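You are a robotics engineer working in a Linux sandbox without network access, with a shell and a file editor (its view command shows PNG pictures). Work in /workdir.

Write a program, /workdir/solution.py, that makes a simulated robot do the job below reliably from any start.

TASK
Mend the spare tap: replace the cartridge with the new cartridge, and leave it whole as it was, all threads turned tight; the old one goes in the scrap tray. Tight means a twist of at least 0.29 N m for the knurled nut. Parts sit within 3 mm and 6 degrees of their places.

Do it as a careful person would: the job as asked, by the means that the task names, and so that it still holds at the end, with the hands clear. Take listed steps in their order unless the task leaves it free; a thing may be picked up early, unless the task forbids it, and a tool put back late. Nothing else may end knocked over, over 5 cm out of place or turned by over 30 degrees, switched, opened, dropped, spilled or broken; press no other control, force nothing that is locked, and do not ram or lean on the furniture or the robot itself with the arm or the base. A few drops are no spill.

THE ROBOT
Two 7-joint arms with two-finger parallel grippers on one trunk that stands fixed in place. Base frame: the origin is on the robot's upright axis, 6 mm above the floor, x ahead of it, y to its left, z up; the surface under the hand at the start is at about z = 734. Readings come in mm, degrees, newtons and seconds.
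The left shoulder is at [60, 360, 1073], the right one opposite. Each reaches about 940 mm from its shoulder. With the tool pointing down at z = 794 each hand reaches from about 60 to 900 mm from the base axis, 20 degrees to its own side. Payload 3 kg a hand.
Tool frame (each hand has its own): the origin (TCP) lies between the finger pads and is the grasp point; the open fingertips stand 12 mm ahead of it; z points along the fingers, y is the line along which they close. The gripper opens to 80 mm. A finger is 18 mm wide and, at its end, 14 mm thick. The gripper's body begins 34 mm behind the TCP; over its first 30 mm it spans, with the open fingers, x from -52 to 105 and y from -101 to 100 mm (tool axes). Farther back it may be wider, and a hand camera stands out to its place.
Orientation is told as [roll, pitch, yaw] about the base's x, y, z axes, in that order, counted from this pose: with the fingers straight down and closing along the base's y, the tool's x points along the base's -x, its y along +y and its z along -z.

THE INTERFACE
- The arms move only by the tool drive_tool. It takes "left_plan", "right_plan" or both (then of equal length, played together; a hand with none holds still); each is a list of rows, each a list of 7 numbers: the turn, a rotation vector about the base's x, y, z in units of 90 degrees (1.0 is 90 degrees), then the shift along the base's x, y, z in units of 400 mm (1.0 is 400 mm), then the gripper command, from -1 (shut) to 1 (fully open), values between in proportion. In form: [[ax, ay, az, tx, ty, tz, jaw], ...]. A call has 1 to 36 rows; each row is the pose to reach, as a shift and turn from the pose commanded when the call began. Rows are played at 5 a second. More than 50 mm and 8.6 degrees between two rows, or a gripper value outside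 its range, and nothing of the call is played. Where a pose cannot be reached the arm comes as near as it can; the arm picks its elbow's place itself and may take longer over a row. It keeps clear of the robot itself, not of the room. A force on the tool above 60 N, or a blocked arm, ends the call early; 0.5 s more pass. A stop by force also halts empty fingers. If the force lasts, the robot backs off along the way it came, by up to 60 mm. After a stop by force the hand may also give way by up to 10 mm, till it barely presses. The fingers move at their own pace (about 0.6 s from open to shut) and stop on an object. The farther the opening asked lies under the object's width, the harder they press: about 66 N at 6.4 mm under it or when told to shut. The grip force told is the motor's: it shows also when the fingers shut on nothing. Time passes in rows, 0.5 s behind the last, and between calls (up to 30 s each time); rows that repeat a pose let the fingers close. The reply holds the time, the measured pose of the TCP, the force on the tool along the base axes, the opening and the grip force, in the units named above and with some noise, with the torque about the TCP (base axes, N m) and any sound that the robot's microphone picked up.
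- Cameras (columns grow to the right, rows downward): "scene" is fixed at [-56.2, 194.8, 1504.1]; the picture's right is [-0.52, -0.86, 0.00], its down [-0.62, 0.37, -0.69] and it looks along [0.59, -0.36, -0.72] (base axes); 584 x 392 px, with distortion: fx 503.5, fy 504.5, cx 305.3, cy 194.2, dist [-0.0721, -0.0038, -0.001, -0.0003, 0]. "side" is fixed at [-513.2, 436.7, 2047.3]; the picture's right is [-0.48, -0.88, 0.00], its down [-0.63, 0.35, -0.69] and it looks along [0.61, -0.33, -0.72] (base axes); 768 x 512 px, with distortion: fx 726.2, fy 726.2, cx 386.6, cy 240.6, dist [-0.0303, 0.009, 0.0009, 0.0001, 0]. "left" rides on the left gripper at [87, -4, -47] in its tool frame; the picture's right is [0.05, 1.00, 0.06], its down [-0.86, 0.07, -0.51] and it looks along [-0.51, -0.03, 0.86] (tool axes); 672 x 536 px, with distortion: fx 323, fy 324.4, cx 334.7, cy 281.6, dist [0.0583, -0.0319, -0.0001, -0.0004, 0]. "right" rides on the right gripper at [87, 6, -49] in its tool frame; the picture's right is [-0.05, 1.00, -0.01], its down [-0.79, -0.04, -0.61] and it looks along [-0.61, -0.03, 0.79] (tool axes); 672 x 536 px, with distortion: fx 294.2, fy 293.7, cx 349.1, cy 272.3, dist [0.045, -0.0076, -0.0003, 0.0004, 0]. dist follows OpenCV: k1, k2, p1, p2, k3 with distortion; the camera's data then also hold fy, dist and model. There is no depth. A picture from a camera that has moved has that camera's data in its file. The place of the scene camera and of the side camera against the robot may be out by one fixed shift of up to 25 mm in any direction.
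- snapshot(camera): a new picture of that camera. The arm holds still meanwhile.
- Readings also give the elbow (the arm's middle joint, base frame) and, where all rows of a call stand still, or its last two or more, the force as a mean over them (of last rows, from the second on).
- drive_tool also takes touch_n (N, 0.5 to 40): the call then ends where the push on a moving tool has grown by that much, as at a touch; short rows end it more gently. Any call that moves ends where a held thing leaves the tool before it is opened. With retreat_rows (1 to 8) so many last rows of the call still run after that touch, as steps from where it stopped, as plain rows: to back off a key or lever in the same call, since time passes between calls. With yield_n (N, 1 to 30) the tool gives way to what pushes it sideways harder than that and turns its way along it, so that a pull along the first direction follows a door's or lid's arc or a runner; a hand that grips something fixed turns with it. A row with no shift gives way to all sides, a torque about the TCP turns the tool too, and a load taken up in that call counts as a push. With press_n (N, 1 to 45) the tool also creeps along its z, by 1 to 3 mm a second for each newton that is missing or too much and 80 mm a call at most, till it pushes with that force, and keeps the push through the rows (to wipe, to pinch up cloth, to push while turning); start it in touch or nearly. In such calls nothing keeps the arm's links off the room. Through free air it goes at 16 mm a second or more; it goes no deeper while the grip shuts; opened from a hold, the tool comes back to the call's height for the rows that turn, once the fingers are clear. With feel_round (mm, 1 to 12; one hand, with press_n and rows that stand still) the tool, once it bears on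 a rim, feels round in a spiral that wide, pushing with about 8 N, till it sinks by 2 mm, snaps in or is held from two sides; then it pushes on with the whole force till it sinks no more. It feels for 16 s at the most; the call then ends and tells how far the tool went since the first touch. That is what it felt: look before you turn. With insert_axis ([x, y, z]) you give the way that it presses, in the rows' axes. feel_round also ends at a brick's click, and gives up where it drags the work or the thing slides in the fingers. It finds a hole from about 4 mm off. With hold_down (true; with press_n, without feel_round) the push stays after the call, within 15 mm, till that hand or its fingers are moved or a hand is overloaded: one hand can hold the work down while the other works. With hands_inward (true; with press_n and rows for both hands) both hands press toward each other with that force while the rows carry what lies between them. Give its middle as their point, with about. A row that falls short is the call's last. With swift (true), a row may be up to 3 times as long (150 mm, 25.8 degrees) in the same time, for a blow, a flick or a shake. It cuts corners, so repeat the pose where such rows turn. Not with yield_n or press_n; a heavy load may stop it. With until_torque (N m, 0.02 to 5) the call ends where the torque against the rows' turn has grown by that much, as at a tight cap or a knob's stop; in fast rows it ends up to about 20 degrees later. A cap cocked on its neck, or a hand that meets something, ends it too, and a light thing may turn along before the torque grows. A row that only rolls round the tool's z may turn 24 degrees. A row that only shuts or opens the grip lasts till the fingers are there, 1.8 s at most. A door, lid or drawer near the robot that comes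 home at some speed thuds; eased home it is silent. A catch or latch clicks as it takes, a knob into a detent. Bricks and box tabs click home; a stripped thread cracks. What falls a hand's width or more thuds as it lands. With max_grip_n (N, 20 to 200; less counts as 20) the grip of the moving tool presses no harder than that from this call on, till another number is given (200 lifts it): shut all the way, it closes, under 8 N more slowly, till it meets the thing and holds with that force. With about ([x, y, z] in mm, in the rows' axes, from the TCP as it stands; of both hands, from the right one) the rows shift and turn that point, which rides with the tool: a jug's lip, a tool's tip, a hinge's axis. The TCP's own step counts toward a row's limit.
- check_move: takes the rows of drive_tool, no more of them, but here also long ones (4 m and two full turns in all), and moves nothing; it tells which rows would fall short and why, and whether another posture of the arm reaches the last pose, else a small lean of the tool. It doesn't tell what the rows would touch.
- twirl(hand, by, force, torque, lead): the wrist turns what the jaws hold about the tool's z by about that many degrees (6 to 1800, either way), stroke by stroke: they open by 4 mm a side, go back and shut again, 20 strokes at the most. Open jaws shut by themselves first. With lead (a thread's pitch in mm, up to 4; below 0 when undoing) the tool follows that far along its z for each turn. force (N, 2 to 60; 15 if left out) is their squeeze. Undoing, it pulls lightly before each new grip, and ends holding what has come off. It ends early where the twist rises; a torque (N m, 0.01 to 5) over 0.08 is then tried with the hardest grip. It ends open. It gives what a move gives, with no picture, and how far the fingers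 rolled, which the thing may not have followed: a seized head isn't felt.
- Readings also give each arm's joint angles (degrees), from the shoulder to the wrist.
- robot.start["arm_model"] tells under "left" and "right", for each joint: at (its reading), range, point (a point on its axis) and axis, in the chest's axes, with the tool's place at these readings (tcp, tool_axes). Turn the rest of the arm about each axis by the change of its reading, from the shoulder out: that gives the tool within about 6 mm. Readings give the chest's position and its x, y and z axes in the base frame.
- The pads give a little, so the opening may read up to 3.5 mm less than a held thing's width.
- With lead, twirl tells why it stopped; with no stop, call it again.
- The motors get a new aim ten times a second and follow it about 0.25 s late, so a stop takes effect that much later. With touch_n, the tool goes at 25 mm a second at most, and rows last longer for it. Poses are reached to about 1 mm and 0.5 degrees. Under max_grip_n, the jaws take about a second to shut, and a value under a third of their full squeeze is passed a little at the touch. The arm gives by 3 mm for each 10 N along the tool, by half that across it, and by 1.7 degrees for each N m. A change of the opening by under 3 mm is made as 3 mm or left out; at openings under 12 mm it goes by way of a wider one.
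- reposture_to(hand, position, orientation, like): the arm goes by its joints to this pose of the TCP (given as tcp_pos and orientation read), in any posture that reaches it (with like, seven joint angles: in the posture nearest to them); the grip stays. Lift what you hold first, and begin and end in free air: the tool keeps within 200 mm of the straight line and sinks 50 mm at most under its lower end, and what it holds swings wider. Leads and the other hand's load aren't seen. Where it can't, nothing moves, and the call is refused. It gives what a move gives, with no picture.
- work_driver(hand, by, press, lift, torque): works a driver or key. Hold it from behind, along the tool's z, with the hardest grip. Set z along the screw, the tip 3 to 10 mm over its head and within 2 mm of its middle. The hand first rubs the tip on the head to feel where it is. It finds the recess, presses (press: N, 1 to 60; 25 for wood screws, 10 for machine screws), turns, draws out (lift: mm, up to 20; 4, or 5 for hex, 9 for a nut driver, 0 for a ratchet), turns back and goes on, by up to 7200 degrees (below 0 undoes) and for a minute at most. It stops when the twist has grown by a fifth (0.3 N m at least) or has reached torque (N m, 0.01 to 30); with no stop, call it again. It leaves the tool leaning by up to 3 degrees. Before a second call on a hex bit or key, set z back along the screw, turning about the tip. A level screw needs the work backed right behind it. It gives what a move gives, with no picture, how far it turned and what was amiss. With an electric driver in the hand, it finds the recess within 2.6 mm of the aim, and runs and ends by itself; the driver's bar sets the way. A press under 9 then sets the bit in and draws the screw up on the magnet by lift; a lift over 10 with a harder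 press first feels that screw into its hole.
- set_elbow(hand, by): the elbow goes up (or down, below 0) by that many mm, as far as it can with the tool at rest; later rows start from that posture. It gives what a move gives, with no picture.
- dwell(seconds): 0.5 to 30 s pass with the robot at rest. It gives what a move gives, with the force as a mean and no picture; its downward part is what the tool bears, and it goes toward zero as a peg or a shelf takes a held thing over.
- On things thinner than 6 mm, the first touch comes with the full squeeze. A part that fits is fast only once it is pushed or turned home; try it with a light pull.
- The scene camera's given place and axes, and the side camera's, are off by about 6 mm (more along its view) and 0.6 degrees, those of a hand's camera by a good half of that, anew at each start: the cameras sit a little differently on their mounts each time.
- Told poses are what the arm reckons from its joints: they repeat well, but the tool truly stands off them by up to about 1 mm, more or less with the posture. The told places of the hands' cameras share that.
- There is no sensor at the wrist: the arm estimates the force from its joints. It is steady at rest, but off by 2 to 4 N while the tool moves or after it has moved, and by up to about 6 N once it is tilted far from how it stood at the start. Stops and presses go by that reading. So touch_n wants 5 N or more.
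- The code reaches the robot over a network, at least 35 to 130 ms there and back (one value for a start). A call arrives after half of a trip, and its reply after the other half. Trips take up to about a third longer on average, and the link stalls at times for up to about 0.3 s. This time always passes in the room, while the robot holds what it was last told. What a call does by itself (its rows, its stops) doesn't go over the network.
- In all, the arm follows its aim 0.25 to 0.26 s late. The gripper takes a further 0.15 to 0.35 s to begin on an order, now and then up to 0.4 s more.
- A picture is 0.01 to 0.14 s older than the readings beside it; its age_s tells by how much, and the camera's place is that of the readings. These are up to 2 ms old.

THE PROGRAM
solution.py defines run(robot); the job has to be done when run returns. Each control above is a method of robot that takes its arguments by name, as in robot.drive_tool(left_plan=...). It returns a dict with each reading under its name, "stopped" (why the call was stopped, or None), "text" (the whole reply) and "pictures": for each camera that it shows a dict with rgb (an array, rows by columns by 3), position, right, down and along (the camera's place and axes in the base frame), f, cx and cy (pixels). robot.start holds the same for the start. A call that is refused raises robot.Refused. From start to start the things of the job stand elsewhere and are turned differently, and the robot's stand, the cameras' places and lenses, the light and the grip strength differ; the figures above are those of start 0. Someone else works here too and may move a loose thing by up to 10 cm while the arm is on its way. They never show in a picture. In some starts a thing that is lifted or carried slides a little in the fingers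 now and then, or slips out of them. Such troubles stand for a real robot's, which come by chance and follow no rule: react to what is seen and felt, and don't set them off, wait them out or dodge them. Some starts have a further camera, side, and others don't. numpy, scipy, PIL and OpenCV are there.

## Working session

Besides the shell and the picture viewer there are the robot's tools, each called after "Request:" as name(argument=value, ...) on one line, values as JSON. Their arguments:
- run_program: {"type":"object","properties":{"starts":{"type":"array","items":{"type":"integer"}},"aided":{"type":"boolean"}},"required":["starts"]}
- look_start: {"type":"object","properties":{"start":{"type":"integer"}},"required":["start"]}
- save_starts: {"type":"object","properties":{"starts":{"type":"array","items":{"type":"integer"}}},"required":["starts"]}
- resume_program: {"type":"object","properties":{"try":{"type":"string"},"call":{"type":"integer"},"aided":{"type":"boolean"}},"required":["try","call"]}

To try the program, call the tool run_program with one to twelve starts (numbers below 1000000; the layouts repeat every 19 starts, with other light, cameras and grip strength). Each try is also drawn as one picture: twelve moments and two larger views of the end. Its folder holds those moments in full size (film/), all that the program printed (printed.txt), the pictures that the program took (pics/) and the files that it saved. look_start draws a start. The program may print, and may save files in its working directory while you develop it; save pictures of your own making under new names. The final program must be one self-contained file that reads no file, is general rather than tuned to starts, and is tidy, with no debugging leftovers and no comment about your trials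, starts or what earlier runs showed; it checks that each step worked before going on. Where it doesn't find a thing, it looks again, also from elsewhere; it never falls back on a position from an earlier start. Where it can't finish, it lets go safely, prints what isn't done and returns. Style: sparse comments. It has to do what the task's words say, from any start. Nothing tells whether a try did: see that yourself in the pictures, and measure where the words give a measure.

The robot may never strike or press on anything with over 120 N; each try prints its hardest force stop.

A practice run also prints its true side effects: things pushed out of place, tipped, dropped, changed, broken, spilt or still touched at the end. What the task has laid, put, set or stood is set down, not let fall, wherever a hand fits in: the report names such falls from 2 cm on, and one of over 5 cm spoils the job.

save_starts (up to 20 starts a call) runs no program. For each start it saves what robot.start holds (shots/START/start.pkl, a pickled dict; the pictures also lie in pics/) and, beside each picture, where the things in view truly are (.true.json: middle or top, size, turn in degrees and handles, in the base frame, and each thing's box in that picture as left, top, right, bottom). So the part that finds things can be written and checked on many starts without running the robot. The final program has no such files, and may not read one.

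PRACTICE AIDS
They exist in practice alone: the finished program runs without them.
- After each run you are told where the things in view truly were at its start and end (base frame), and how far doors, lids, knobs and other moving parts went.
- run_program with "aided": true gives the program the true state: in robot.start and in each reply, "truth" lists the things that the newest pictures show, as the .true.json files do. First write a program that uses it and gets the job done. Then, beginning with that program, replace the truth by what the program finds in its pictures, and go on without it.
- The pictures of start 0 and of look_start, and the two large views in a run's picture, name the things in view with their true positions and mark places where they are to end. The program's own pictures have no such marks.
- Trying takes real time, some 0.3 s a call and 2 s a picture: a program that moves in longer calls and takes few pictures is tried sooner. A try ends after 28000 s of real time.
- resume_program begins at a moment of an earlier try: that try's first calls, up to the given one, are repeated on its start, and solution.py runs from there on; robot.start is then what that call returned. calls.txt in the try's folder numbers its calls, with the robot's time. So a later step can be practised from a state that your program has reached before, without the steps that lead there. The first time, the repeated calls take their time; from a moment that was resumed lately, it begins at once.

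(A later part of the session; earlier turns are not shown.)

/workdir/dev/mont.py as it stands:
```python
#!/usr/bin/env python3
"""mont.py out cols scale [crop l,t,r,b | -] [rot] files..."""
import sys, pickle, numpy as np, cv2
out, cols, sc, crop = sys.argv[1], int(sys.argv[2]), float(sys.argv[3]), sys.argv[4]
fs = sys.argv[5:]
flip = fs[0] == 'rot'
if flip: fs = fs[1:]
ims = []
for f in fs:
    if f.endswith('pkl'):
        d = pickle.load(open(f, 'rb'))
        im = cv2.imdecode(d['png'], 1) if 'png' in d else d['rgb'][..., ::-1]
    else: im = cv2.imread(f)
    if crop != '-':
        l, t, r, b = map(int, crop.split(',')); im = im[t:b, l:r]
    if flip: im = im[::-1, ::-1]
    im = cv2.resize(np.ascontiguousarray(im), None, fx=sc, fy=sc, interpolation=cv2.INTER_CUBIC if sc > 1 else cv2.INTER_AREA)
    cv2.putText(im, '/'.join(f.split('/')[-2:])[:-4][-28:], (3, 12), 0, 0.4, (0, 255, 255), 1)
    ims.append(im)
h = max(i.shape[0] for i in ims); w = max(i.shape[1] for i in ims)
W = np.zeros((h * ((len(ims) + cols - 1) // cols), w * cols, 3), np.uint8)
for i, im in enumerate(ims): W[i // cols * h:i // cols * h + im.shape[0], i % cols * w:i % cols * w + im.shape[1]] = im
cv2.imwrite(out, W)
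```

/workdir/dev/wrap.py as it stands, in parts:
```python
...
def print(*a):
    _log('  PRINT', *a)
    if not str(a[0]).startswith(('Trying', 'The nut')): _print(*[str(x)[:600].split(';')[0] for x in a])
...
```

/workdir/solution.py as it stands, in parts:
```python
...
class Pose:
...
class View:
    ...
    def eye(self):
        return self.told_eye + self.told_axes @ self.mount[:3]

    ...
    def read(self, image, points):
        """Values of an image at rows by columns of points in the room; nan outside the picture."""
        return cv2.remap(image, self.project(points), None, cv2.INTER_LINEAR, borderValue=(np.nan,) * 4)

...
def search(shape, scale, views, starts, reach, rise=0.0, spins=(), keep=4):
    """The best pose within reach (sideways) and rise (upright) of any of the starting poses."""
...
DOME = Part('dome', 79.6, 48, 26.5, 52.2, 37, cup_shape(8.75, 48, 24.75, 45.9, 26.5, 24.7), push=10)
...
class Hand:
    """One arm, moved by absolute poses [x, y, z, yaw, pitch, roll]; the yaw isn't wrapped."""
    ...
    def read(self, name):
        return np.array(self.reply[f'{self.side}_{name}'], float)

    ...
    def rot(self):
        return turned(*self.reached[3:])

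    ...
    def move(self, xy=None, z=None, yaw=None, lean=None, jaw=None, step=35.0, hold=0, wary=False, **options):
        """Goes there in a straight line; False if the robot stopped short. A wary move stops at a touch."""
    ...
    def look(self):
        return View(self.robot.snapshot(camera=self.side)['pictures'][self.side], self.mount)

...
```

```bash
cd /workdir && sed -n 200,400p src/a_vision.py
```

```text
        out = heading(angles)
        return self.add(radius * out + height * Z + side * Y, heading(angles + 90), face * Z, wall * out)

    def wall(self, radius, low, high):
        self.walls += [(radius, h) for h in np.arange(low + 1, high - 0.5, self.gap)]
        return self

    def line(self, a, b, face, other):
        a, b = np.array(a, float), np.array(b, float)
        return self.add(np.linspace(a, b, 3 + int(np.linalg.norm(b - a) / self.gap))[1:-1], unit(b - a), face, other)

    def slab(self, half_x, half_y, height, face=1):
        for out, along in ((half_x * X, half_y * Y), (half_y * Y, half_x * X)):
            for middle in (height * Z + out, height * Z - out):
                self.line(middle - along, middle + along, face * Z, face * Z)
        return self

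    def post(self, half, low, high):
        for x, y in ((1, 1), (1, -1), (-1, 1), (-1, -1)):
            self.line((x * half, y * half, low), (x * half, y * half, high), x * X, y * Y)
        return self.slab(half, half, high)

    def outline(self, eye):
        facing = np.einsum('nkj,nj->nk', self.points[:, 2:], unit(eye - self.points[:, 0]))
        shown = self.points[facing.max(1) > 0.08]
        radius, height = np.reshape(self.walls, (-1, 2)).T
        swing = angle_of(radius / max(np.hypot(*eye[:2]), 1e-6))
        limbs = [(radius[:, None] * heading(bearing(eye) + way * swing) + height[:, None] * Z)[swing > 20]
                 for way in (1, -1)]
        return np.vstack([shown[:, 0], *limbs]), np.vstack([shown[:, 1], np.tile(Z, (2 * len(limbs[0]), 1))])


def agreement(shape, scale, views, pos, rot, shifts=np.zeros((1, 3)), not_along=None):
    """How well the pictures' edges follow the shape at each shift from a pose; about 0.6 for a match."""
    total, count = 0.0, 0
    for view in views:
        points, along = (column[::view.stride] for column in shape.outline((view.eye - pos) @ rot / scale))
        points = pos + scale * points @ rot.T
        slopes = view.slopes(points, along @ rot.T)
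        if not_along is not None:
            across = abs((slopes * view.slopes(points, not_along)).sum(1)) < 0.9
            points, slopes = points[across], slopes[across]
        u, v = slopes.T
        normals = np.column_stack([v * v - u * u, -2 * u * v]).ravel()
        if len(points):
            found = view.read(view.edges, points + shifts[:, None])
            total = total + np.nan_to_num(found).reshape(len(shifts), -1) @ normals
            count += len(points)
    return total / max(count, 1) + np.zeros(len(shifts))


def curved_agreement(shape, scale, views, pose):
    """The agreement that a straight edge, as of the tray or the plate, can't account for."""
    return min(agreement(shape, scale, views, pose.pos, pose.rot, not_along=heading(way))[0] for way in spread(90, 20))


def refine(shape, scale, views, pose, ways=(X, Y), spins=()):
    """The best pose nearby, free to shift along ways and to turn about spins."""
    def moved(x):
        turn = np.radians(3 * x[len(ways):] @ np.reshape(spins, (-1, 3)))
        return pose.pos + x[:len(ways)] @ np.array(ways), cv2.Rodrigues(turn)[0] @ pose.rot

    n = len(ways) + len(spins)
    best = minimize(lambda x: -agreement(shape, scale, views, *moved(x))[0], np.zeros(n), method='Nelder-Mead',
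                    options=dict(initial_simplex=0.6 * np.eye(n + 1, n, -1), xatol=0.03, fatol=1e-3))
    return Pose(*moved(best.x), -best.fun)


def search(shape, scale, views, starts, reach, rise=0.0, spins=(), keep=4):
    """The best pose within reach (sideways) and rise (upright) of any of the starting poses."""
    found = []
    for start in starts:
        step = 1.3 * np.mean([np.linalg.norm(start.pos - view.eye) / view.f for view in views])
        tile = min(reach, 48.0)
        shifts = lattice(spread(tile, step), spread(tile, step), spread(rise, step))
        tiles = spread(reach + tile - 1, 2 * tile) if reach > tile else [0.0]
        for middle in start.pos + lattice(tiles, tiles):
            for some in np.array_split(shifts, 1 + len(shifts) // 4000):
                scores = agreement(shape, scale, views, middle, start.rot, some)
                found.append(Pose(middle + some[scores.argmax()], start.rot, scores.max()))
    found.sort(key=lambda pose: -pose.score)
    ways = [X, Y] * bool(reach) + [Z] * bool(rise)
    return finest(refine(shape, scale, views, pose, ways, spins) for pose in found[:keep])


def all_round(pose, step, half=180):
    return [Pose(pose.pos, turned(yaw) @ pose.rot) for yaw in spread(half, step)]


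def point_cloud(views):
    """Points of textured surfaces, triangulated between all pairs of pictures."""
    cloud = [np.zeros((0, 3))]
    for a, b in combinations([view for view in views if len(view.features[0]) > 1], 2):
        matches = cv2.BFMatcher().knnMatch(a.features[1], b.features[1], k=2)
        pairs = np.array([(m.queryIdx, m.trainIdx) for m, n in matches if m.distance < 0.85 * n.distance])
        if not len(pairs):
            continue
        pa, pb = a.features[0][pairs[:, 0]], b.features[0][pairs[:, 1]]
        ra, rb, base = a.rays(pa), b.rays(pb), b.eye - a.eye
        cross = np.cross(ra, rb)
        sine2 = np.maximum((cross ** 2).sum(1), 1e-9)
        da, db = ((np.cross(base, ray) * cross).sum(1) / sine2 for ray in (rb, ra))
        meet = abs(cross @ base) / np.sqrt(sine2) < 0.004 * np.hypot(da, db)
        good = meet & (sine2 > 0.01) & (np.minimum(da, db) > 100) & (np.maximum(da, db) < 900) & (apart(pa, pb) > 3)
        cloud.append((a.eye + ra * da[:, None])[good])
    return np.vstack(cloud)


def cap_shape():
    return Shape().rim(16.85, 26, 1).rim(2.1, 26.1, 1, False, 3.96).rim(2.1, 26.1, 1, False, -3.96)


def hub_shape():
    return cap_shape().rim(20.7, 22, 1).wall(20.7, 0, 22).rim(20.7, 0, -1, False).slab(5, 5, 0, -1)


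def handle_shape():
    shape = hub_shape()
    for side, (half, root, face) in product((1, -1), ((6.5, 23.7, Z), (7.75, 22.4, Z), (7.75, 19.5, -Z))):
        shape.line((-24, side * half, root), (-82, side * half, root + 8.45), face, unit(face + 0.5 * side * Y))
    return shape.line((-85.5, -6, 31.5), (-85.5, 6, 31.5), Z, -Z)


def barrel_shape():
    shape = Shape().rim(17.2, 0.5, -1).wall(17.2, 0, 37.5).rim(17.1, 38, 1)
    return shape.rim(11.9, 39, 0).wall(11.8, 39, 49).rim(11.7, 49.3, 1)


def cartridge_shape():
    shape = barrel_shape().post(4.25, 50, 77)
    for y in (3.45, -3.45):
        shape.line((-19.9, y, 13.5), (-19.9, y, 35), -X, -X)
    return shape.line((-19.9, -3.4, 13.5), (-19.9, 3.4, 13.5), -X, -X)


def cup_shape(hole, height, brim, brim_height, radius, bore):
    shape = Shape().rim(hole, height, 1, False).rim(brim, brim_height, 1).wall(radius, 0, 0.92 * brim_height)
    return shape.rim(radius, 0, -1).rim(bore, 0, -1, False)


@dataclass(eq=False)
class Part:
    name: str
    seat: float  # height of its foot over the table when it is fitted
    height: float
    radius: float
    width: float  # between the jaws
    grip: float  # height of the grasp over its foot
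    shape: Shape
    core: Shape = None  # the nearly round piece of a part that goes on one way only
    squeeze: float = 200.0
    push: float = 7.0

    @property
    def middle(self):
        return min(self.height / 2, 24) * Z

    @property
    def girths(self):
        """Heights over its foot at which it can be grasped, with its width there."""
        if self in CARTRIDGES:
            return [(20, 34.4), (30, 34.4), (self.grip, self.width)]
        return [(height, self.width) for height in np.linspace(5, max(self.grip, 7.5), 3)]

    @property
    def safe_tilt(self):
        """A tilt from which it surely falls back onto its foot."""
        return 0.6 * bearing((self.middle[2], self.radius))

    @cached_property
    def bulk(self):
        """Points that span the surface."""
        if self in CARTRIDGES:
            return np.vstack([hoop(17.5, 0), hoop(17.5, 19), hoop(17.5, 38), hoop(12, 50), hoop(6, 64), hoop(6, 77)])
        hoops = [hoop(self.radius, share * self.height) for share in (0, 0.45, 0.9)]
        return np.vstack(hoops + [hoop(0.8 * self.radius, self.height)] + [LEVER] * (self is HANDLE))

    @property
    def stances(self):
        """The pitch and roll of each way that it can rest on a table."""
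        if self is HANDLE:
            return [(0, 0), (-24, 0), (3.6, 180), (-10, 90), (-10, -90)]
        return [(0, 0), (90, 0)] + [(0, 180)] * (self in (DOME, NUT))

    @property
    def leans(self):
        """The same for the ways that it can lean on the plate or the tray."""
        if self is HANDLE:
            return [*product((-23, 4, 14), (90, -90)), *product((-10, 16, 28), [180]), *product((-36, -12, 20), [0])]
        return [(tilt, 0) for tilt in ((66, 74, 82) if self in CARTRIDGES else (20, 35, 50, 70))]


HANDLE = Part('handle', 128.5, 26, 20.7, 40.25, 18, handle_shape(), cap_shape(), push=10)
DOME = Part('dome', 79.6, 48, 26.5, 52.2, 37, cup_shape(8.75, 48, 24.75, 45.9, 26.5, 24.7), push=10)
NUT = Part('nut', 82.4, 36.3, 23.5, 47, 29, cup_shape(12.4, 36.3, 22.5, 36.2, 23.5, 21), push=8)
RING = Part('ring', 106, 8.7, 17.3, 33.6, 6, cup_shape(13.1, 8.7, 17.3, 8.7, 17.3, 13.1), squeeze=30)
OLD = Part('old cartridge', 67.5, 77, 17.2, 9, 66, cartridge_shape(), barrel_shape(), push=22)
NEW = Part('new cartridge', 67.5, 77, 17.2, 9, 66, cartridge_shape(), barrel_shape(), push=22)
CARTRIDGES = (OLD, NEW)
LEVER = np.vstack([string((-24, y, z), (-85, 0.7 * y, z + 8.6)) for y in (-8, 8) for z in (17, 23.7)])
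SPOUT = np.vstack([point + hoop(10.5, 0)[::2] @ turned(0, 90)
```

```bash
cd /workdir && ls runs/060_start2068/pics | grep png | tr '\n' ' ' | head -c 2500; echo; cat dev/t/lib2.py; cat dev/build.sh
```

```text
000_left.png 000_right.png 000_scene.png 000_side.png 003_left.png 006_left.png 008_left.png 010_left.png 013_left.png 015_left.png 018_left.png 020_left.png 023_left.png 025_left.png 028_left.png 042_left.png 044_left.png 047_left.png 049_left.png 053_left.png 061_left.png 067_left.png 071_left.png 077_left.png 087_left.png 093_left.png 096_left.png 102_left.png 108_left.png 113_left.png 123_left.png 128_left.png 132_left.png 147_left.png 163_left.png 177_left.png 181_left.png 185_left.png 190_left.png 192_left.png 194_left.png 196_left.png 198_left.png 201_left.png 203_left.png 205_left.png 208_left.png 210_left.png 213_left.png 217_left.png 219_left.png 222_left.png 224_left.png 227_left.png 230_left.png 232_left.png 234_left.png 236_left.png 241_left.png 243_left.png 245_left.png 248_left.png 250_left.png 252_left.png 254_left.png 256_left.png 259_left.png 261_left.png 263_left.png 267_left.png 270_left.png 272_left.png 274_left.png 282_left.png 286_left.png 290_left.png 294_left.png 297_left.png 299_left.png 301_left.png 303_left.png 305_left.png 309_left.png 313_left.png 317_left.png 319_left.png 321_left.png 324_left.png 326_left.png 329_left.png 332_left.png 334_left.png 336_left.png 338_left.png 340_left.png 343_left.png 345_left.png 348_left.png 350_left.png 352_left.png 354_left.png 356_left.png 358_left.png 363_left.png 365_left.png 367_left.png 371_left.png 373_left.png 375_left.png 383_left.png 387_left.png 391_left.png 395_left.png 397_left.png 400_left.png 402_left.png 404_left.png 406_left.png 408_left.png 410_left.png 412_left.png 414_left.png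 416_left.png 419_left.png 421_left.png 423_left.png 425_left.png 427_left.png 429_left.png 431_left.png 433_left.png 437_left.png 439_left.png 441_left.png 443_left.png 445_left.png 447_left.png 449_left.png 451_left.png 453_left.png 455_left.png 457_left.png 460_left.png 462_left.png 464_left.png 466_left.png 468_left.png 470_left.png 472_left.png 474_left.png 481_left.png 487_left.png 491_left.png 495_left.png 497_left.png 499_left.png 501_left.png 503_left.png 505_left.png 508_left.png 510_left.png 512_left.png 514_left.png 516_left.png 518_left.png 520_left.png 524_left.png 526_left.png 529_left.png 532_left.png 535_left.png 537_left.png 540_left.png 542_left.png 544_left.png 546_left.png 548_left.png 550_left.png 552_left.png 554_left.png 557_left.png 559_left.png 561_left.png 563_left.png 565_left.png 569_left.png 571_left.png 573_left.png 575_left.png 577_left.png 580_left.png 586_left.png 59
import sys, glob, pickle, re, time
exec(''.join(open(f).read() for f in sorted(glob.glob('/workdir/src/[a-z]_*.py'))))
_s = open('/workdir/dev/t/lib.py').read(); exec(_s[_s.index('def load'):])
def bench_of(run):
    d = pickle.load(open(run + '/state.pk', 'rb'))
    b = Bench(Pose(**d['tap']), d['scale']); b.tray = Pose(**d['tray']); b.places[NEW] = Pose(**d['new'])
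    b.neutral, b.mat, b.room, b.cloud, b.mount = d['neutral'], d['mat'], d['room'], d['cloud'], d['mount']
    return b
class FakeRobot:
    start = {f'{s}_{k}': v for s in ('left', 'right') for k, v in dict(tcp_pos=[500, 0, 900], orientation=[0, 0, 0], opening=80).items()}
PARTS = dict(handle=HANDLE, dome=DOME, nut=NUT, ring=RING, old=OLD, new=NEW)
def pic(run, n, mount, side='left'):
    import json
    d = json.load(open(f'{run}/pics/{n:03d}_{side}.json')); d['rgb'] = cv2.imread(f'{run}/pics/{n:03d}_{side}.png')[..., ::-1]
    return View(d, mount)
def tcp_of(v):
    return v.told_eye
#!/bin/bash
# build.sh [extra files] : dev build with logging;  build.sh final : the tidy program alone
cd /workdir
if [ "$1" = final ]; then cat src/[a-z]_*.py > solution.py; else
( cat src/[a-z]_*.py; echo; echo "_TRACE_JOB='find_tap map_table measure_hold on_tap take_off set_down find pick put_on screw_on scrap fit park inspect shift press recover remove'.split()
_TRACE_TOP='see_standing see_part table_height likely_handles see_tray rib_contrast changed_spots'.split()"; cat dev/wrap.py "$@" ) > solution.py; fi
python3 -c "import ast;ast.parse(open('solution.py').read())" && wc -l solution.py
```

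```bash
cd /workdir && mkdir -p my && P=runs/060_start2068/pics; python3 dev/mont.py my/s1.png 4 0.55 - $P/077_left.png $P/087_left.png $P/093_left.png $P/096_left.png $P/102_left.png $P/108_left.png $P/113_left.png $P/123_left.png; cat dev/probe.py; sed -n 400,569p src/a_vision.py
```

```text
def run(robot):
    s = robot.start
    print(s['stopped'], *(s.get('left_' + k) for k in ('tcp_pos', 'orientation', 'wrist_force', 'opening', 'joint angles', 'elbow')))
    print([l[:300] for l in s['text'].splitlines() if not l.startswith(('left_', 'right_', 'chest', 'time'))])
SPOUT = np.vstack([point + hoop(10.5, 0)[::2] @ turned(0, 90)
                   for point in (*string((-28, 0, 45), (-112, 0, 67)), (-121, 0, 66), (-130, 0, 60))])
TOP_HOLES = {DOME: Shape().rim(8.75, DOME.height, 1), NUT: Shape().rim(12.4, NUT.height, 1)}
HUB = hub_shape()
PLATE = Shape(4.0).slab(44.3, 59, 19.1)
TRAY = Shape(3.0).slab(47.5, 47.5, 23.5)
PLATE_TOP, NECK_TOP, STEM_TOP, HUB_TOP = 19.1, 92.0, 144.5, 154.5
TRAY_FLOOR, TRAY_TOP = 3.5, 24.0
PITCH, TIGHT = 1.5, 0.29


class Chart:
    """The tones that some pictures show on a level square, as maps of the same grid."""
    CELL = 3.0

    def __init__(self, views, middle, half, images=None):
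        cells = spread(half, self.CELL)
        self.points = (middle + lattice(cells, cells)).reshape(len(cells), len(cells), 3)
        images = images or [view.tone for view in views]
        self.tones = np.ma.masked_invalid([view.read(image, self.points) for view, image in zip(views, images)])

    def tint(self, weights, neutral):
        return np.ma.median((self.tones - neutral).dot(np.array(weights, float)), 0).filled(0).astype(np.float32)

    def blobs(self, tint, radius, count):
        """The middles of the patches of about that radius that stand out most from their surroundings."""
        inner, outer = (cv2.GaussianBlur(tint, (0, 0), k * radius / self.CELL) for k in (0.6, 1.2))
        strength = inner - outer
        peaks = (strength == cv2.dilate(strength, np.ones((9, 9)))) & (strength > 0.01)
        return self.points[peaks][np.argsort(-strength[peaks])[:count]]


def table_height(cloud):
    levels = cloud[(cloud[:, 2] > 640) & (cloud[:, 2] < 840), 2]
    if len(levels) < 20:
        return None
    busiest = levels[(abs(levels - levels[:, None]) < 3).sum(1).argmax()]
    return np.median(levels[abs(levels - busiest) < 5])


def likely_handles(views, middle):
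    """Poses that the handle may have over a wooden plate, the likeliest first."""
    chart = Chart(views, middle + PLATE_TOP * Z, 480)
    warmth = chart.tint((0, 1, -1), np.ma.median(chart.tones.reshape(-1, 3), 0))
    starts = [Pose(at(spot, middle[2] + HANDLE.seat), np.eye(3)) for spot in chart.blobs(warmth.clip(-0.1, 0.5), 55, 8)]
    return sorted((search(HANDLE.core, 1, views, [start], 40, 18) for start in starts), key=lambda pose: -pose.score)


def see_plate(views, top, rot):
    """The pose of the tap's plate under the top of its handle, and the scale that their distance gives."""
    fits = [(agreement(PLATE, scale, views, start.pos, start.rot)[0], scale, start)
            for scale in 1 + spread(0.14, 0.008) for start in all_round(Pose(top - scale * HUB_TOP * Z, rot), 1, 12)]
    _, scale, plate = max(fits, key=lambda fit: fit[0])
    plate = refine(PLATE, scale, views, plate, [Z], [Z])
    return plate, (top[2] - plate.pos[2] - scale * PLATE_TOP) / (HUB_TOP - PLATE_TOP)


def mat_round(views, tap, scale):
    """The mat's tone, its bare points, and how far each lies from anything that isn't mat."""
    chart = Chart(views, tap.pos, 320)
    beyond = (abs((chart.points - tap.pos) @ tap.rot)[..., :2] / scale - (45, 59)).max(-1)
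    border = (beyond > 15) & (beyond < 70)
    usual = np.ma.median(chart.tones[:, border], 1)
    off = chart.tones - usual[:, None, None]
    alike = (off[..., 0] > -0.5) & (off[..., 0] < 0.25) & (np.ma.hypot(off[..., 1], off[..., 2]) < 0.09)
    bare = (alike.mean(0).filled(0) > 0.45).astype(np.uint8)
    bare = cv2.morphologyEx(cv2.medianBlur(bare, 3), cv2.MORPH_OPEN, np.ones((7, 7)))
    labels = cv2.connectedComponents(bare)[1]
    bare &= np.isin(labels, labels[border & (beyond < 40)])
    room = chart.CELL * cv2.distanceTransform(bare, cv2.DIST_L2, 5)
    return np.ma.median(usual, 0).filled(0), chart.points[::3, ::3].reshape(-1, 3), room[::3, ::3].ravel()


def see_tray(views, middle, neutral):
    """The likeliest pose of the red scrap tray."""
    chart = Chart(views, middle + TRAY_TOP / 2 * Z, 450)
    red = cv2.morphologyEx(chart.tint((0, 1, 0), neutral), cv2.MORPH_CLOSE, np.ones((15, 15)))
    poses = [Pose(middle, np.eye(3))]
    for spot in chart.blobs(np.clip(red - 0.35, 0, 0.5), 50, 4):
        starts = all_round(Pose(at(spot, middle[2]), np.eye(3)), 3, 45)
        pose = finest(search(TRAY, scale, views, starts, 26, spins=[Z], keep=2) for scale in 1 + spread(0.05, 0.025))
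        inside = abs((chart.points - pose.pos) @ pose.rot)[..., :2].max(-1) < 42
        if (red[inside] > 0.43).mean() > 0.4:
            poses.append(pose)
    return finest(poses)


def blue_spots(views, middle, neutral):
    chart = Chart(views, middle + 25 * Z, 420)
    blue = np.sort((chart.tones - neutral).dot(np.array([0, -1.0, 1])).filled(0), 0)
    return chart.blobs(blue[-(len(views) + 1) // 2:].mean(0).clip(0, None), 20, 4)


def changed_spots(before, after, middle, known):
    """Where pairs of pictures from the same places differ, apart from the known things."""
    changes = []
    for old, new in zip(before, after):
        change = new.tone - old.tone
        change = np.clip(abs(change - np.median(change, (0, 1))).max(2) / 0.15 - 0.4, 0, 1)
        changes.append(new.cover(change, known, np.nan))
    chart = Chart(after, middle, 640, changes)
    votes = chart.tones.sum(0).filled(0) / (chart.tones.count(0) + 0.5)
    return chart.blobs(votes.astype(np.float32) ** 2, 22, 5)


def see_standing(part, scale, views, near, reach):
    starts = all_round(near, 30, 75 * (part is HANDLE))
    pose = search(part.core or part.shape, scale, views, starts, reach, spins=[Z] * (part is HANDLE))
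    if part.core:
        whole = search(part.shape, scale, views, all_round(pose, 3), 0.5, spins=[Z], keep=8)
        return Pose(whole.pos, whole.rot, max(pose.score, whole.score))
    return pose


def see_part(part, scale, views, spots, credit):
    """The pose of a part that rests in any way near one of some spots, or leans on something there."""
    def fit(stance, shape, rough_views):
        rest, centre = turned(0, *stance), (part.bulk.min(0) + part.bulk.max(0)) / 2
        height = -scale * ((part.bulk - centre) @ rest[2]).min()
        yaws = spread(180 * (part is HANDLE or stance[0] % 180 > 0), 6 if part.core and shape is not HUB else 10)
        starts = [Pose(spot + height * Z - scale * turned(yaw) @ rest @ centre, turned(yaw) @ rest)
                  for spot in spots for yaw in yaws]
        spins = [Z] * (len(yaws) > 1)
        pose = search(shape, scale, rough_views, starts, 48 if part is HANDLE else 34, spins=spins)
        axis = Z if abs(pose.rot[2, 2]) > 0.7 else pose.rot[:, 2]
        rolls = [pose.swung(pose.pos, roll * axis) for roll in spread(180 * bool(part.core), 5)]
        rolls = [roll for roll in rolls if credit(roll) == 1] or [pose]
        return search(part.shape, scale, views, rolls, 6, spins=spins)

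    coarse = [view.coarse for view in views]
    resting, leaning = ([fit(stance, part.shape, coarse) for stance in some] for some in (part.stances, part.leans))
    if part is HANDLE:
        thinned = [View(view.picture, view.mount, view.ignored, 3) for view in views]
        leaning += [fit((0, roll), HUB, thinned) for roll in (90, -90)]
    leaning = [refine(part.shape, scale, views, pose, (X, Y, Z), (X, Y, Z)) for pose in resting + leaning]
    for pose in resting + leaning:
        pose.score = credit(pose) * np.clip(1.65 * curved_agreement(part.shape, scale, views, pose), 0, pose.score)
    return finest(leaning) if finest(leaning).score > 1.25 * finest(resting).score else finest(resting)


def see_askew(part, scale, views, near):
    """The pose of a part that hangs in any way near a pose."""
    middle = near.place(scale * part.middle)
    starts = [near] + [near.swung(middle, tilt * heading(way)) for tilt in (11, 22, 34) for way in range(0, 360, 24)]
    pose = search(part.shape, scale, [view.coarse for view in views], starts, 20, 26, (X, Y, Z))
    return refine(part.shape, scale, views, pose, (X, Y, Z), (X, Y, Z))


def see_held(part, scale, view, load, pivot):
    """The pose of a part between the fingers, where it may have slid down or swung about the pivot's direction."""
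    rough = search(part.core or part.shape, scale, [view], [Pose(load.pos - 4 * Z, load.rot)], 6, 11)
    starts, spins = all_round(rough, 1.5, 12 * (part is HANDLE)), [Z] * (part is HANDLE)
    slid = search(part.shape, scale, [view], starts, 0.4, 0.4, spins)
    shoulder = rough.place(scale * min(part.height, 38) * Z)
    starts = [start.swung(shoulder, tip * pivot) for start in starts for tip in spread(15, 1.5)]
    swung = search(part.shape, scale, [view], starts, 1.2, 1.2, spins + [pivot])
    return swung if swung.score > 1.2 * slid.score else slid


def blueness(view, points, neutral):
    return np.nan_to_num((view.read(view.tone, points[None]) - neutral) @ (0, -1, 1)).mean()


def rib_contrast(view, pose, scale):
    """By how much a strip near where the pose puts the rib is paler than the blue barrel beside it, all the way up."""
    def paleness(turn, radius):
        strips = np.arange(21, 35)[:, None, None] * Z - radius * heading(turn + spread(16, 4))
        return view.read(view.tone, pose.place(scale * strips)) @ (1, 2 / 3, -1 / 3)

    return np.nan_to_num(paleness(0, 19.9) - np.maximum(paleness(-28, 17.2), paleness(28, 17.2))).min(0).max()
```

View /workdir/my/s1.png

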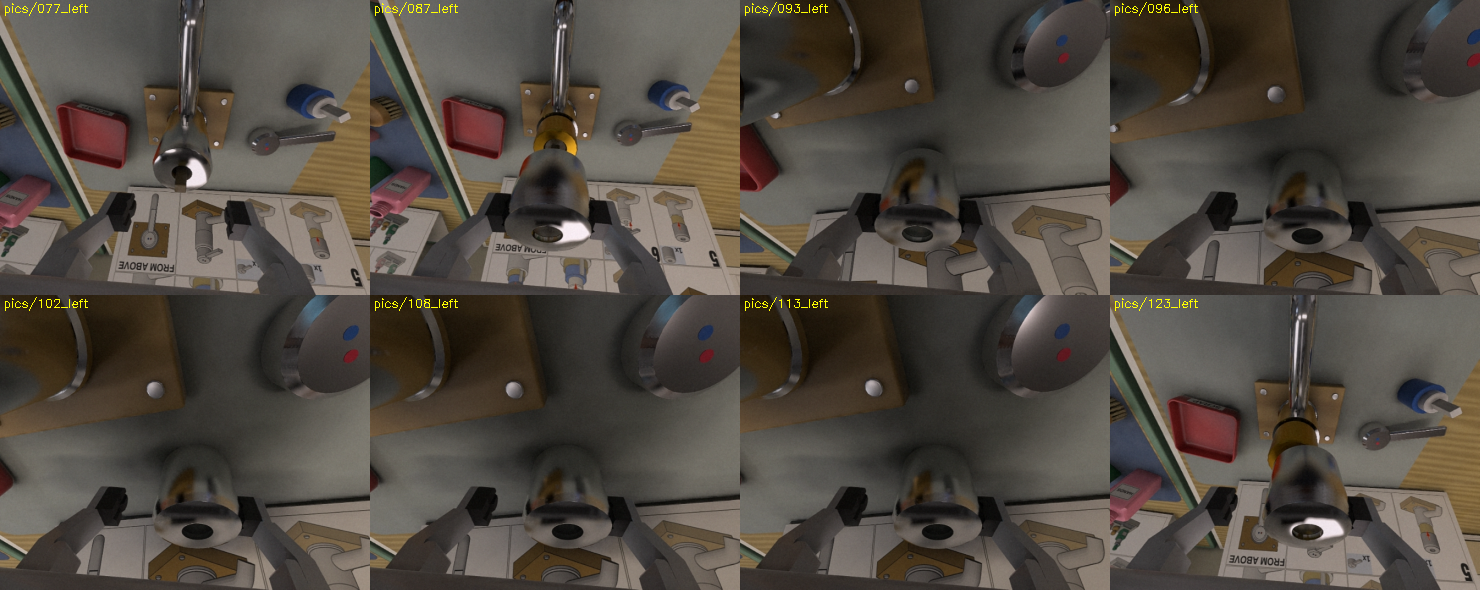

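```bash
cd /workdir && cat > dev/shakes.py <<'E'
import glob,sys
n=0
for f in sorted(glob.glob('runs/*/calls.txt')):
    L=[l.split() for l in open(f)]
    L=[(int(l[0]),float(l[1]),l[3]) for l in L if len(l)>3 and l[0].isdigit()]
    if len(L)<150: continue
    n+=1
    hits=[]
    for i in range(1,len(L)-4):
        if L[i][2]=='snapshot' and all(L[i+k][2]=='drive_tool' for k in (1,2,3,4)):
            d=[L[i+k][1]-L[i+k-1][1] for k in (1,2,3,4)]
            if 1.05<d[0]<1.75 and 1.45<d[1]<1.85 and 1.05<d[2]<1.45 and .85<d[3]<1.15: hits.append(L[i][0])
    if hits: print(f.split('/')[1],hits)
print(n)
E
python3 dev/shakes.py; grep -l shake_off runs/*/solution.py | head -1
```

```text
019_start14 [253, 293]
020_start15 [156]
020_start16 [80, 152]
020_start17 [78]
020_start19 [131]
020_start20 [79, 161]
020_start24 [130]
020_start25 [146]
020_start26 [76]
023_start23 [162]
023_start27 [58]
023_start31 [76]
023_start32 [75, 157]
024_start33 [77, 130, 150]
024_start34 [81]
024_start35 [77, 149]
024_start36 [80]
024_start37 [135, 156]
024_start38 [79, 132, 151]
024_start40 [158]
024_start41 [150]
024_start42 [172]
024_start43 [76, 128]
024_start44 [128]
025_start42 [172]
027_start46 [101]
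027_start48 [76]
027_start50 [99]
028_start57 [196]
029_start64 [205]
029_start71 [169]
030_start66 [281]
030_start73 [147]
031_start75 [183]
031_start80 [182]
032_start1004 [146]
032_start1007 [130]
034_start83 [180]
034_start84 [197]
034_start85 [209]
035_start2002 [182]
035_start2007 [147]
036_start2013 [190]
036_start2017 [127]
044_start2035 [155]
044_start2044 [182]
055_start2049 [149]
055_start2052 [126]
055_start2054 [154]
055_start2057 [147]
060_start2058 [165]
060_start2064 [149]
060_start2066 [147]
060_start2068 [78, 83, 88, 93]
060_start2069 [174]
200
runs/019_start14/solution.py
```

```bash
cd /workdir && P=runs/060_start2068/pics; python3 dev/mont.py my/s2.png 3 1.6 230,250,540,490 $P/087_left.png $P/093_left.png $P/096_left.png $P/102_left.png $P/113_left.png $P/123_left.png; cat dev/mont.py
```

```text
#!/usr/bin/env python3
"""mont.py out cols scale [crop l,t,r,b | -] [rot] files..."""
import sys, pickle, numpy as np, cv2
out, cols, sc, crop = sys.argv[1], int(sys.argv[2]), float(sys.argv[3]), sys.argv[4]
fs = sys.argv[5:]
flip = fs[0] == 'rot'
if flip: fs = fs[1:]
ims = []
for f in fs:
    if f.endswith('pkl'):
        d = pickle.load(open(f, 'rb'))
        im = cv2.imdecode(d['png'], 1) if 'png' in d else d['rgb'][..., ::-1]
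    else: im = cv2.imread(f)
    if crop != '-':
        l, t, r, b = map(int, crop.split(',')); im = im[t:b, l:r]
    if flip: im = im[::-1, ::-1]
    im = cv2.resize(np.ascontiguousarray(im), None, fx=sc, fy=sc, interpolation=cv2.INTER_CUBIC if sc > 1 else cv2.INTER_AREA)
    cv2.putText(im, '/'.join(f.split('/')[-2:])[:-4][-28:], (3, 12), 0, 0.4, (0, 255, 255), 1)
    ims.append(im)
h = max(i.shape[0] for i in ims); w = max(i.shape[1] for i in ims)
W = np.zeros((h * ((len(ims) + cols - 1) // cols), w * cols, 3), np.uint8)
for i, im in enumerate(ims): W[i // cols * h:i // cols * h + im.shape[0], i % cols * w:i % cols * w + im.shape[1]] = im
cv2.imwrite(out, W)
```

View /workdir/my/s2.png

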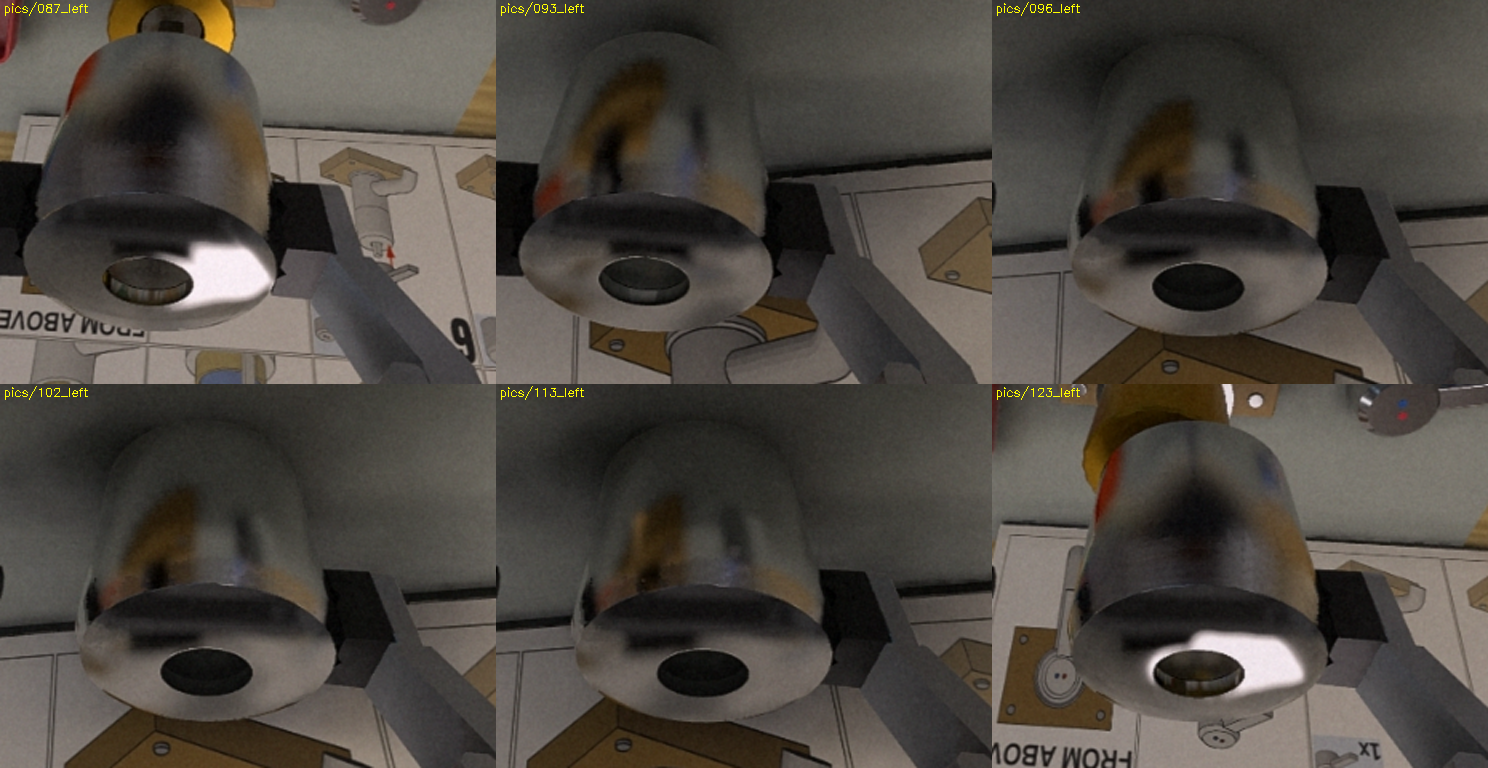

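```bash
cd /workdir && diff <(grep -n "^DOME\|^NUT\|^RING" runs/024_start33/solution.py) <(grep -n "^DOME\|^NUT\|^RING" runs/029_start64/solution.py); grep -A16 "def shake_off" runs/024_start33/solution.py; grep -A16 "def shake_off" runs/029_start64/solution.py; grep -A14 "def take_off" runs/024_start33/solution.py;  grep -A14 "def take_off" runs/029_start64/solution.py
cat > /tmp/p0.py <<'E'


def drift(hand, part=DOME, up=37, scale=0.98):
    guess = Pose(hand.pos - up * Z, np.eye(3))
    seen = search(part.shape, scale, [hand.look()], [guess], 18, 8)
    d = (seen.pos - hand.pos) @ hand.rot
    return f'rel {np.round(d, 1)} score {seen.score:.2f} F {hand.read("wrist_force")} open {hand.opening}', d[1]
E
cat > /tmp/p.py <<'E'


def run(robot):
    hand = Hand(robot, 'left')
    t, d = drift(hand); print('start', hand.pos, t)
    side = np.sign(d) * hand.rot[:, 1]
    z = hand.aim[2]
    for down in (2, 4, 7):
        hand.move(hand.aim[:3] + 6 * side, z - down, step=1.5, hold=2)
        print('down', down, drift(hand)[0])
    hand.move(z=z + 40, step=8, hold=1)
    print('up', drift(hand)[0], drift(hand, up=77)[0])
E
cat src/[a-z]_*.py /tmp/p0.py /tmp/p.py > solution.py
```

```text
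1,3c1,3
< 359:DOME = Part('dome', 79.6, 48, 26.5, 52.2, 37, cup_shape(8.75, 48, 24.75, 45.9, 26.5, 24.7), push=10)
< 360:NUT = Part('nut', 82.4, 36.3, 23.5, 47, 29, cup_shape(12.4, 36.3, 22.5, 36.2, 23.5, 21), push=8)
< 361:RING = Part('ring', 106, 8.7, 17.3, 33.6, 6, cup_shape(13.1, 8.7, 17.3, 8.7, 17.3, 13.1), squeeze=30)
---
> 372:DOME = Part('dome', 79.6, 48, 26.5, 52.2, 37, cup_shape(8.75, 48, 24.75, 45.9, 26.5, 24.7), push=10)
> 373:NUT = Part('nut', 82.4, 36.3, 23.5, 47, 29, cup_shape(12.4, 36.3, 22.5, 36.2, 23.5, 21), push=8)
> 374:RING = Part('ring', 106, 8.7, 17.3, 33.6, 6, cup_shape(13.1, 8.7, 17.3, 8.7, 17.3, 13.1), squeeze=30)
    def shake_off(self, part):
        """Rocks the open hand if the part has followed a finger, till it stays behind."""
        hand, pose = self.hand, self.bench.places[part]
        for _ in range(4):
            seen = search(part.core or part.shape, self.bench.scale, [hand.look()], [pose], 14)
            drift = (seen.pos - pose.pos) @ hand.rot[:, 1]
            if seen.score < SEEN or abs(drift) < 3:
                return
            pose.pos = seen.pos
            for pitch in (14, -14, 0):
                hand.move(lean=(pitch, 0), hold=1)
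            hand.move(hand.aim[:3] + 5 * np.sign(drift) * hand.rot[:, 1], hold=1)

    def set_down(self, floor):
        """Lowers the held part till it rests, and lets go."""
        hand = self.hand
        hand.move(z=floor + 20 - self.base(hand.rot)[2], step=10, hold=1)
    def shake_off(self, part):
        """Rocks the open hand if the part has followed a finger, till it stays behind."""
        hand, pose = self.hand, self.bench.places[part]
        for _ in range(4):
            seen = search(part.core or part.shape, self.bench.scale, [hand.look()], [pose], 14)
            drift = (seen.pos - pose.pos) @ hand.rot[:, 1]
            if seen.score < SEEN or abs(drift) < 3:
                return
            pose.pos = seen.pos
            for pitch in (14, -14, 0):
                hand.move(lean=(pitch, 0), hold=1)
            hand.move(hand.aim[:3] + 5 * np.sign(drift) * hand.rot[:, 1], hold=1)

    def set_down(self, floor):
        """Lowers the held part till it rests, and lets go."""
        hand = self.hand
        hand.go(z=floor + 20 - self.base(hand.rot)[2], step=10, hold=1, wary=True)
    def take_off(self, part, pose):
        hand, bench = self.hand, self.bench
        yaw = self.strokes()[0] if part is NUT else wrap(pose.yaw)
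        self.grasp(part, pose, pose.pos + bench.grip_height(part) * Z, yaw)
        if part is NUT:
            self.unscrew()
        hand.go(z=hand.aim[2] + 28, step=2.5)
        hand.go(z=max(hand.aim[2], self.safe_height([hand.aim])), step=15, hold=1)
        expected = self.hold.pos
        self.measure_hold()
        if self.hold.tilt < 1.5:
            self.offsets.append(np.clip(self.hold.pos[0] - expected[0], -2, 2))

    def over_tap(self, gap):
        """The TCP, yaw and lean that hold the part upright over its seat."""
    def take_off(self, part, pose):
        hand, bench = self.hand, self.bench
        yaw = self.strokes()[0] if part is NUT else wrap(pose.yaw)
        self.grasp(part, pose, pose.pos + bench.grip_height(part) * Z, yaw)
        if part is NUT:
            self.unscrew()
        hand.go(z=hand.aim[2] + 28, step=2.5)
        hand.go(z=max(hand.aim[2], self.safe_height([hand.aim])), step=15, hold=1)
        expected = self.hold.pos
        self.measure_hold()
        if self.hold.tilt < 1.5:
            self.offsets.append(np.clip(self.hold.pos[0] - expected[0], -2, 2))

    def over_tap(self, gap):
        """The TCP, yaw and lean that hold the part upright over its seat."""
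```

Request:
resume_program(try="060_start2068", call=77)

```text
start 2068: the program ran to its end; ended at 161 s after 10 calls; force stops 0; side effects: none; picture: runs/061_start2068/film.png
truly, at the start (base frame, mm): new cartridge middle [398.0, 258.0, 787.0], turned 142.0 degrees; cover dome middle [454.0, 110.0, 851.0], turned -83.0 degrees; mixer handle middle [422.0, 106.0, 892.0], turned -83.0 degrees; scrap top [512.0, -29.0, 753.0], turned -97.0 degrees; scrap tray middle [512.0, -29.0, 761.0], turned -97.0 degrees; palm brush middle [504.0, -183.0, 783.0], turned -33.0 degrees; cream gift box right inner wall middle [478.0, 518.0, 750.0], turned to 0.0 degrees (shut 90.0, open 0.0); cream gift box right wall top middle [460.0, 544.0, 750.0], turned to 0.0 degrees (shut 90.0, open 0.0); spare tap leaflet middle [693.0, 237.0, 882.0], turned -82.0 degrees; cream gift box right front ear middle [368.0, 531.0, 750.0], turned to -0.0 degrees (shut 90.0, open 0.0); cream gift box right outer wall middle [442.0, 571.0, 750.0], turned to -0.0 degrees (shut 90.0, open 0.0); pink pump head middle [551.0, -244.0, 760.0], turned -88.0 degrees; pink soap bottle middle [670.0, -184.0, 798.0], turned -109.0 degrees; cream gift box right back ear middle [507.0, 625.0, 750.0], turned to 0.0 degrees (shut 90.0, open 0.0)
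truly, at the end (base frame, mm): new cartridge middle [398.0, 258.0, 787.0], turned 142.0 degrees; knurled nut middle [454.0, 110.0, 850.0], turned -119.0 degrees; cover dome middle [554.0, 188.0, 773.0], turned -97.0 degrees; mixer handle middle [455.0, 263.0, 765.0], turned -155.0 degrees; cartridge middle [453.0, 110.0, 854.0], turned -83.0 degrees; scrap top [512.0, -29.0, 753.0], turned -97.0 degrees; spare tap leaflet middle [693.0, 237.0, 882.0], turned -82.0 degrees; scrap tray middle [512.0, -29.0, 761.0], turned -97.0 degrees; cream gift box right inner wall middle [478.0, 518.0, 750.0], turned to 0.0 degrees (shut 90.0, open 0.0); palm brush middle [504.0, -183.0, 783.0], turned -33.0 degrees; pink soap bottle middle [670.0, -184.0, 798.0], turned -109.0 degrees; cream gift box right front ear middle [368.0, 531.0, 750.0], turned to -0.0 degrees (shut 90.0, open 0.0); pink pump head middle [551.0, -244.0, 760.0], turned -88.0 degrees; drip grid middle [495.0, -515.0, 759.0], turned -108.0 degrees
truly, parts that move: cream gift box right inner wall turns from 90 (shut) to 0 (open) degrees: 0 at the start, 0 to 0 on the way, 0 at the end; cream gift box right wall top turns from 90 (shut) to 0 (open) degrees: 0 at the start, 0 to 0 on the way, 0 at the end; cream gift box right front ear turns from 90 (shut) to 0 (open) degrees: -0 at the start, -0 to -0 on the way, -0 at the end; cream gift box right outer wall turns from 90 (shut) to 0 (open) degrees: -0 at the start, -0 to -0 on the way, -0 at the end; cream gift box right back ear turns from 90 (shut) to 0 (open) degrees: 0 at the start, 0 to 0 on the way, 0 at the end; cream gift box front wall turns from 90 (shut) to 0 (open) degrees: 0 at the start, 0 to 0 on the way, 0 at the end
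start [551.8 161.4 787. ] rel [ -4.4  12.6 -41.8] score 0.37 F [-0.1 -1.2  0.3] open 73.8
down 2 rel [ -5.   12.5 -40.8] score 0.28 F [ 0.3 -2.3  7.2] open 73.6
down 4 rel [ -7.9  11.9 -39.6] score 0.18 F [-1.6 -1.3 10. ] open 73.8
down 7 rel [ 11.3   2.1 -45. ] score 0.11 F [1.  0.2 2.3] open 73.8
up rel [ -0.7  10.6 -39.1] score 0.14 F [ 1.2 -1.9  0. ] open 73.8 rel [ -5.7  10.2 -80.7] score 0.39 F [ 1.2 -1.9  0. ] open 73.8
```

```bash
cd /workdir && python3 dev/mont.py my/s3.png 3 1.1 130,200,560,490 $(ls runs/061_start2068/pics/*_left.png | tail -6)
```

```text
(no output)
```

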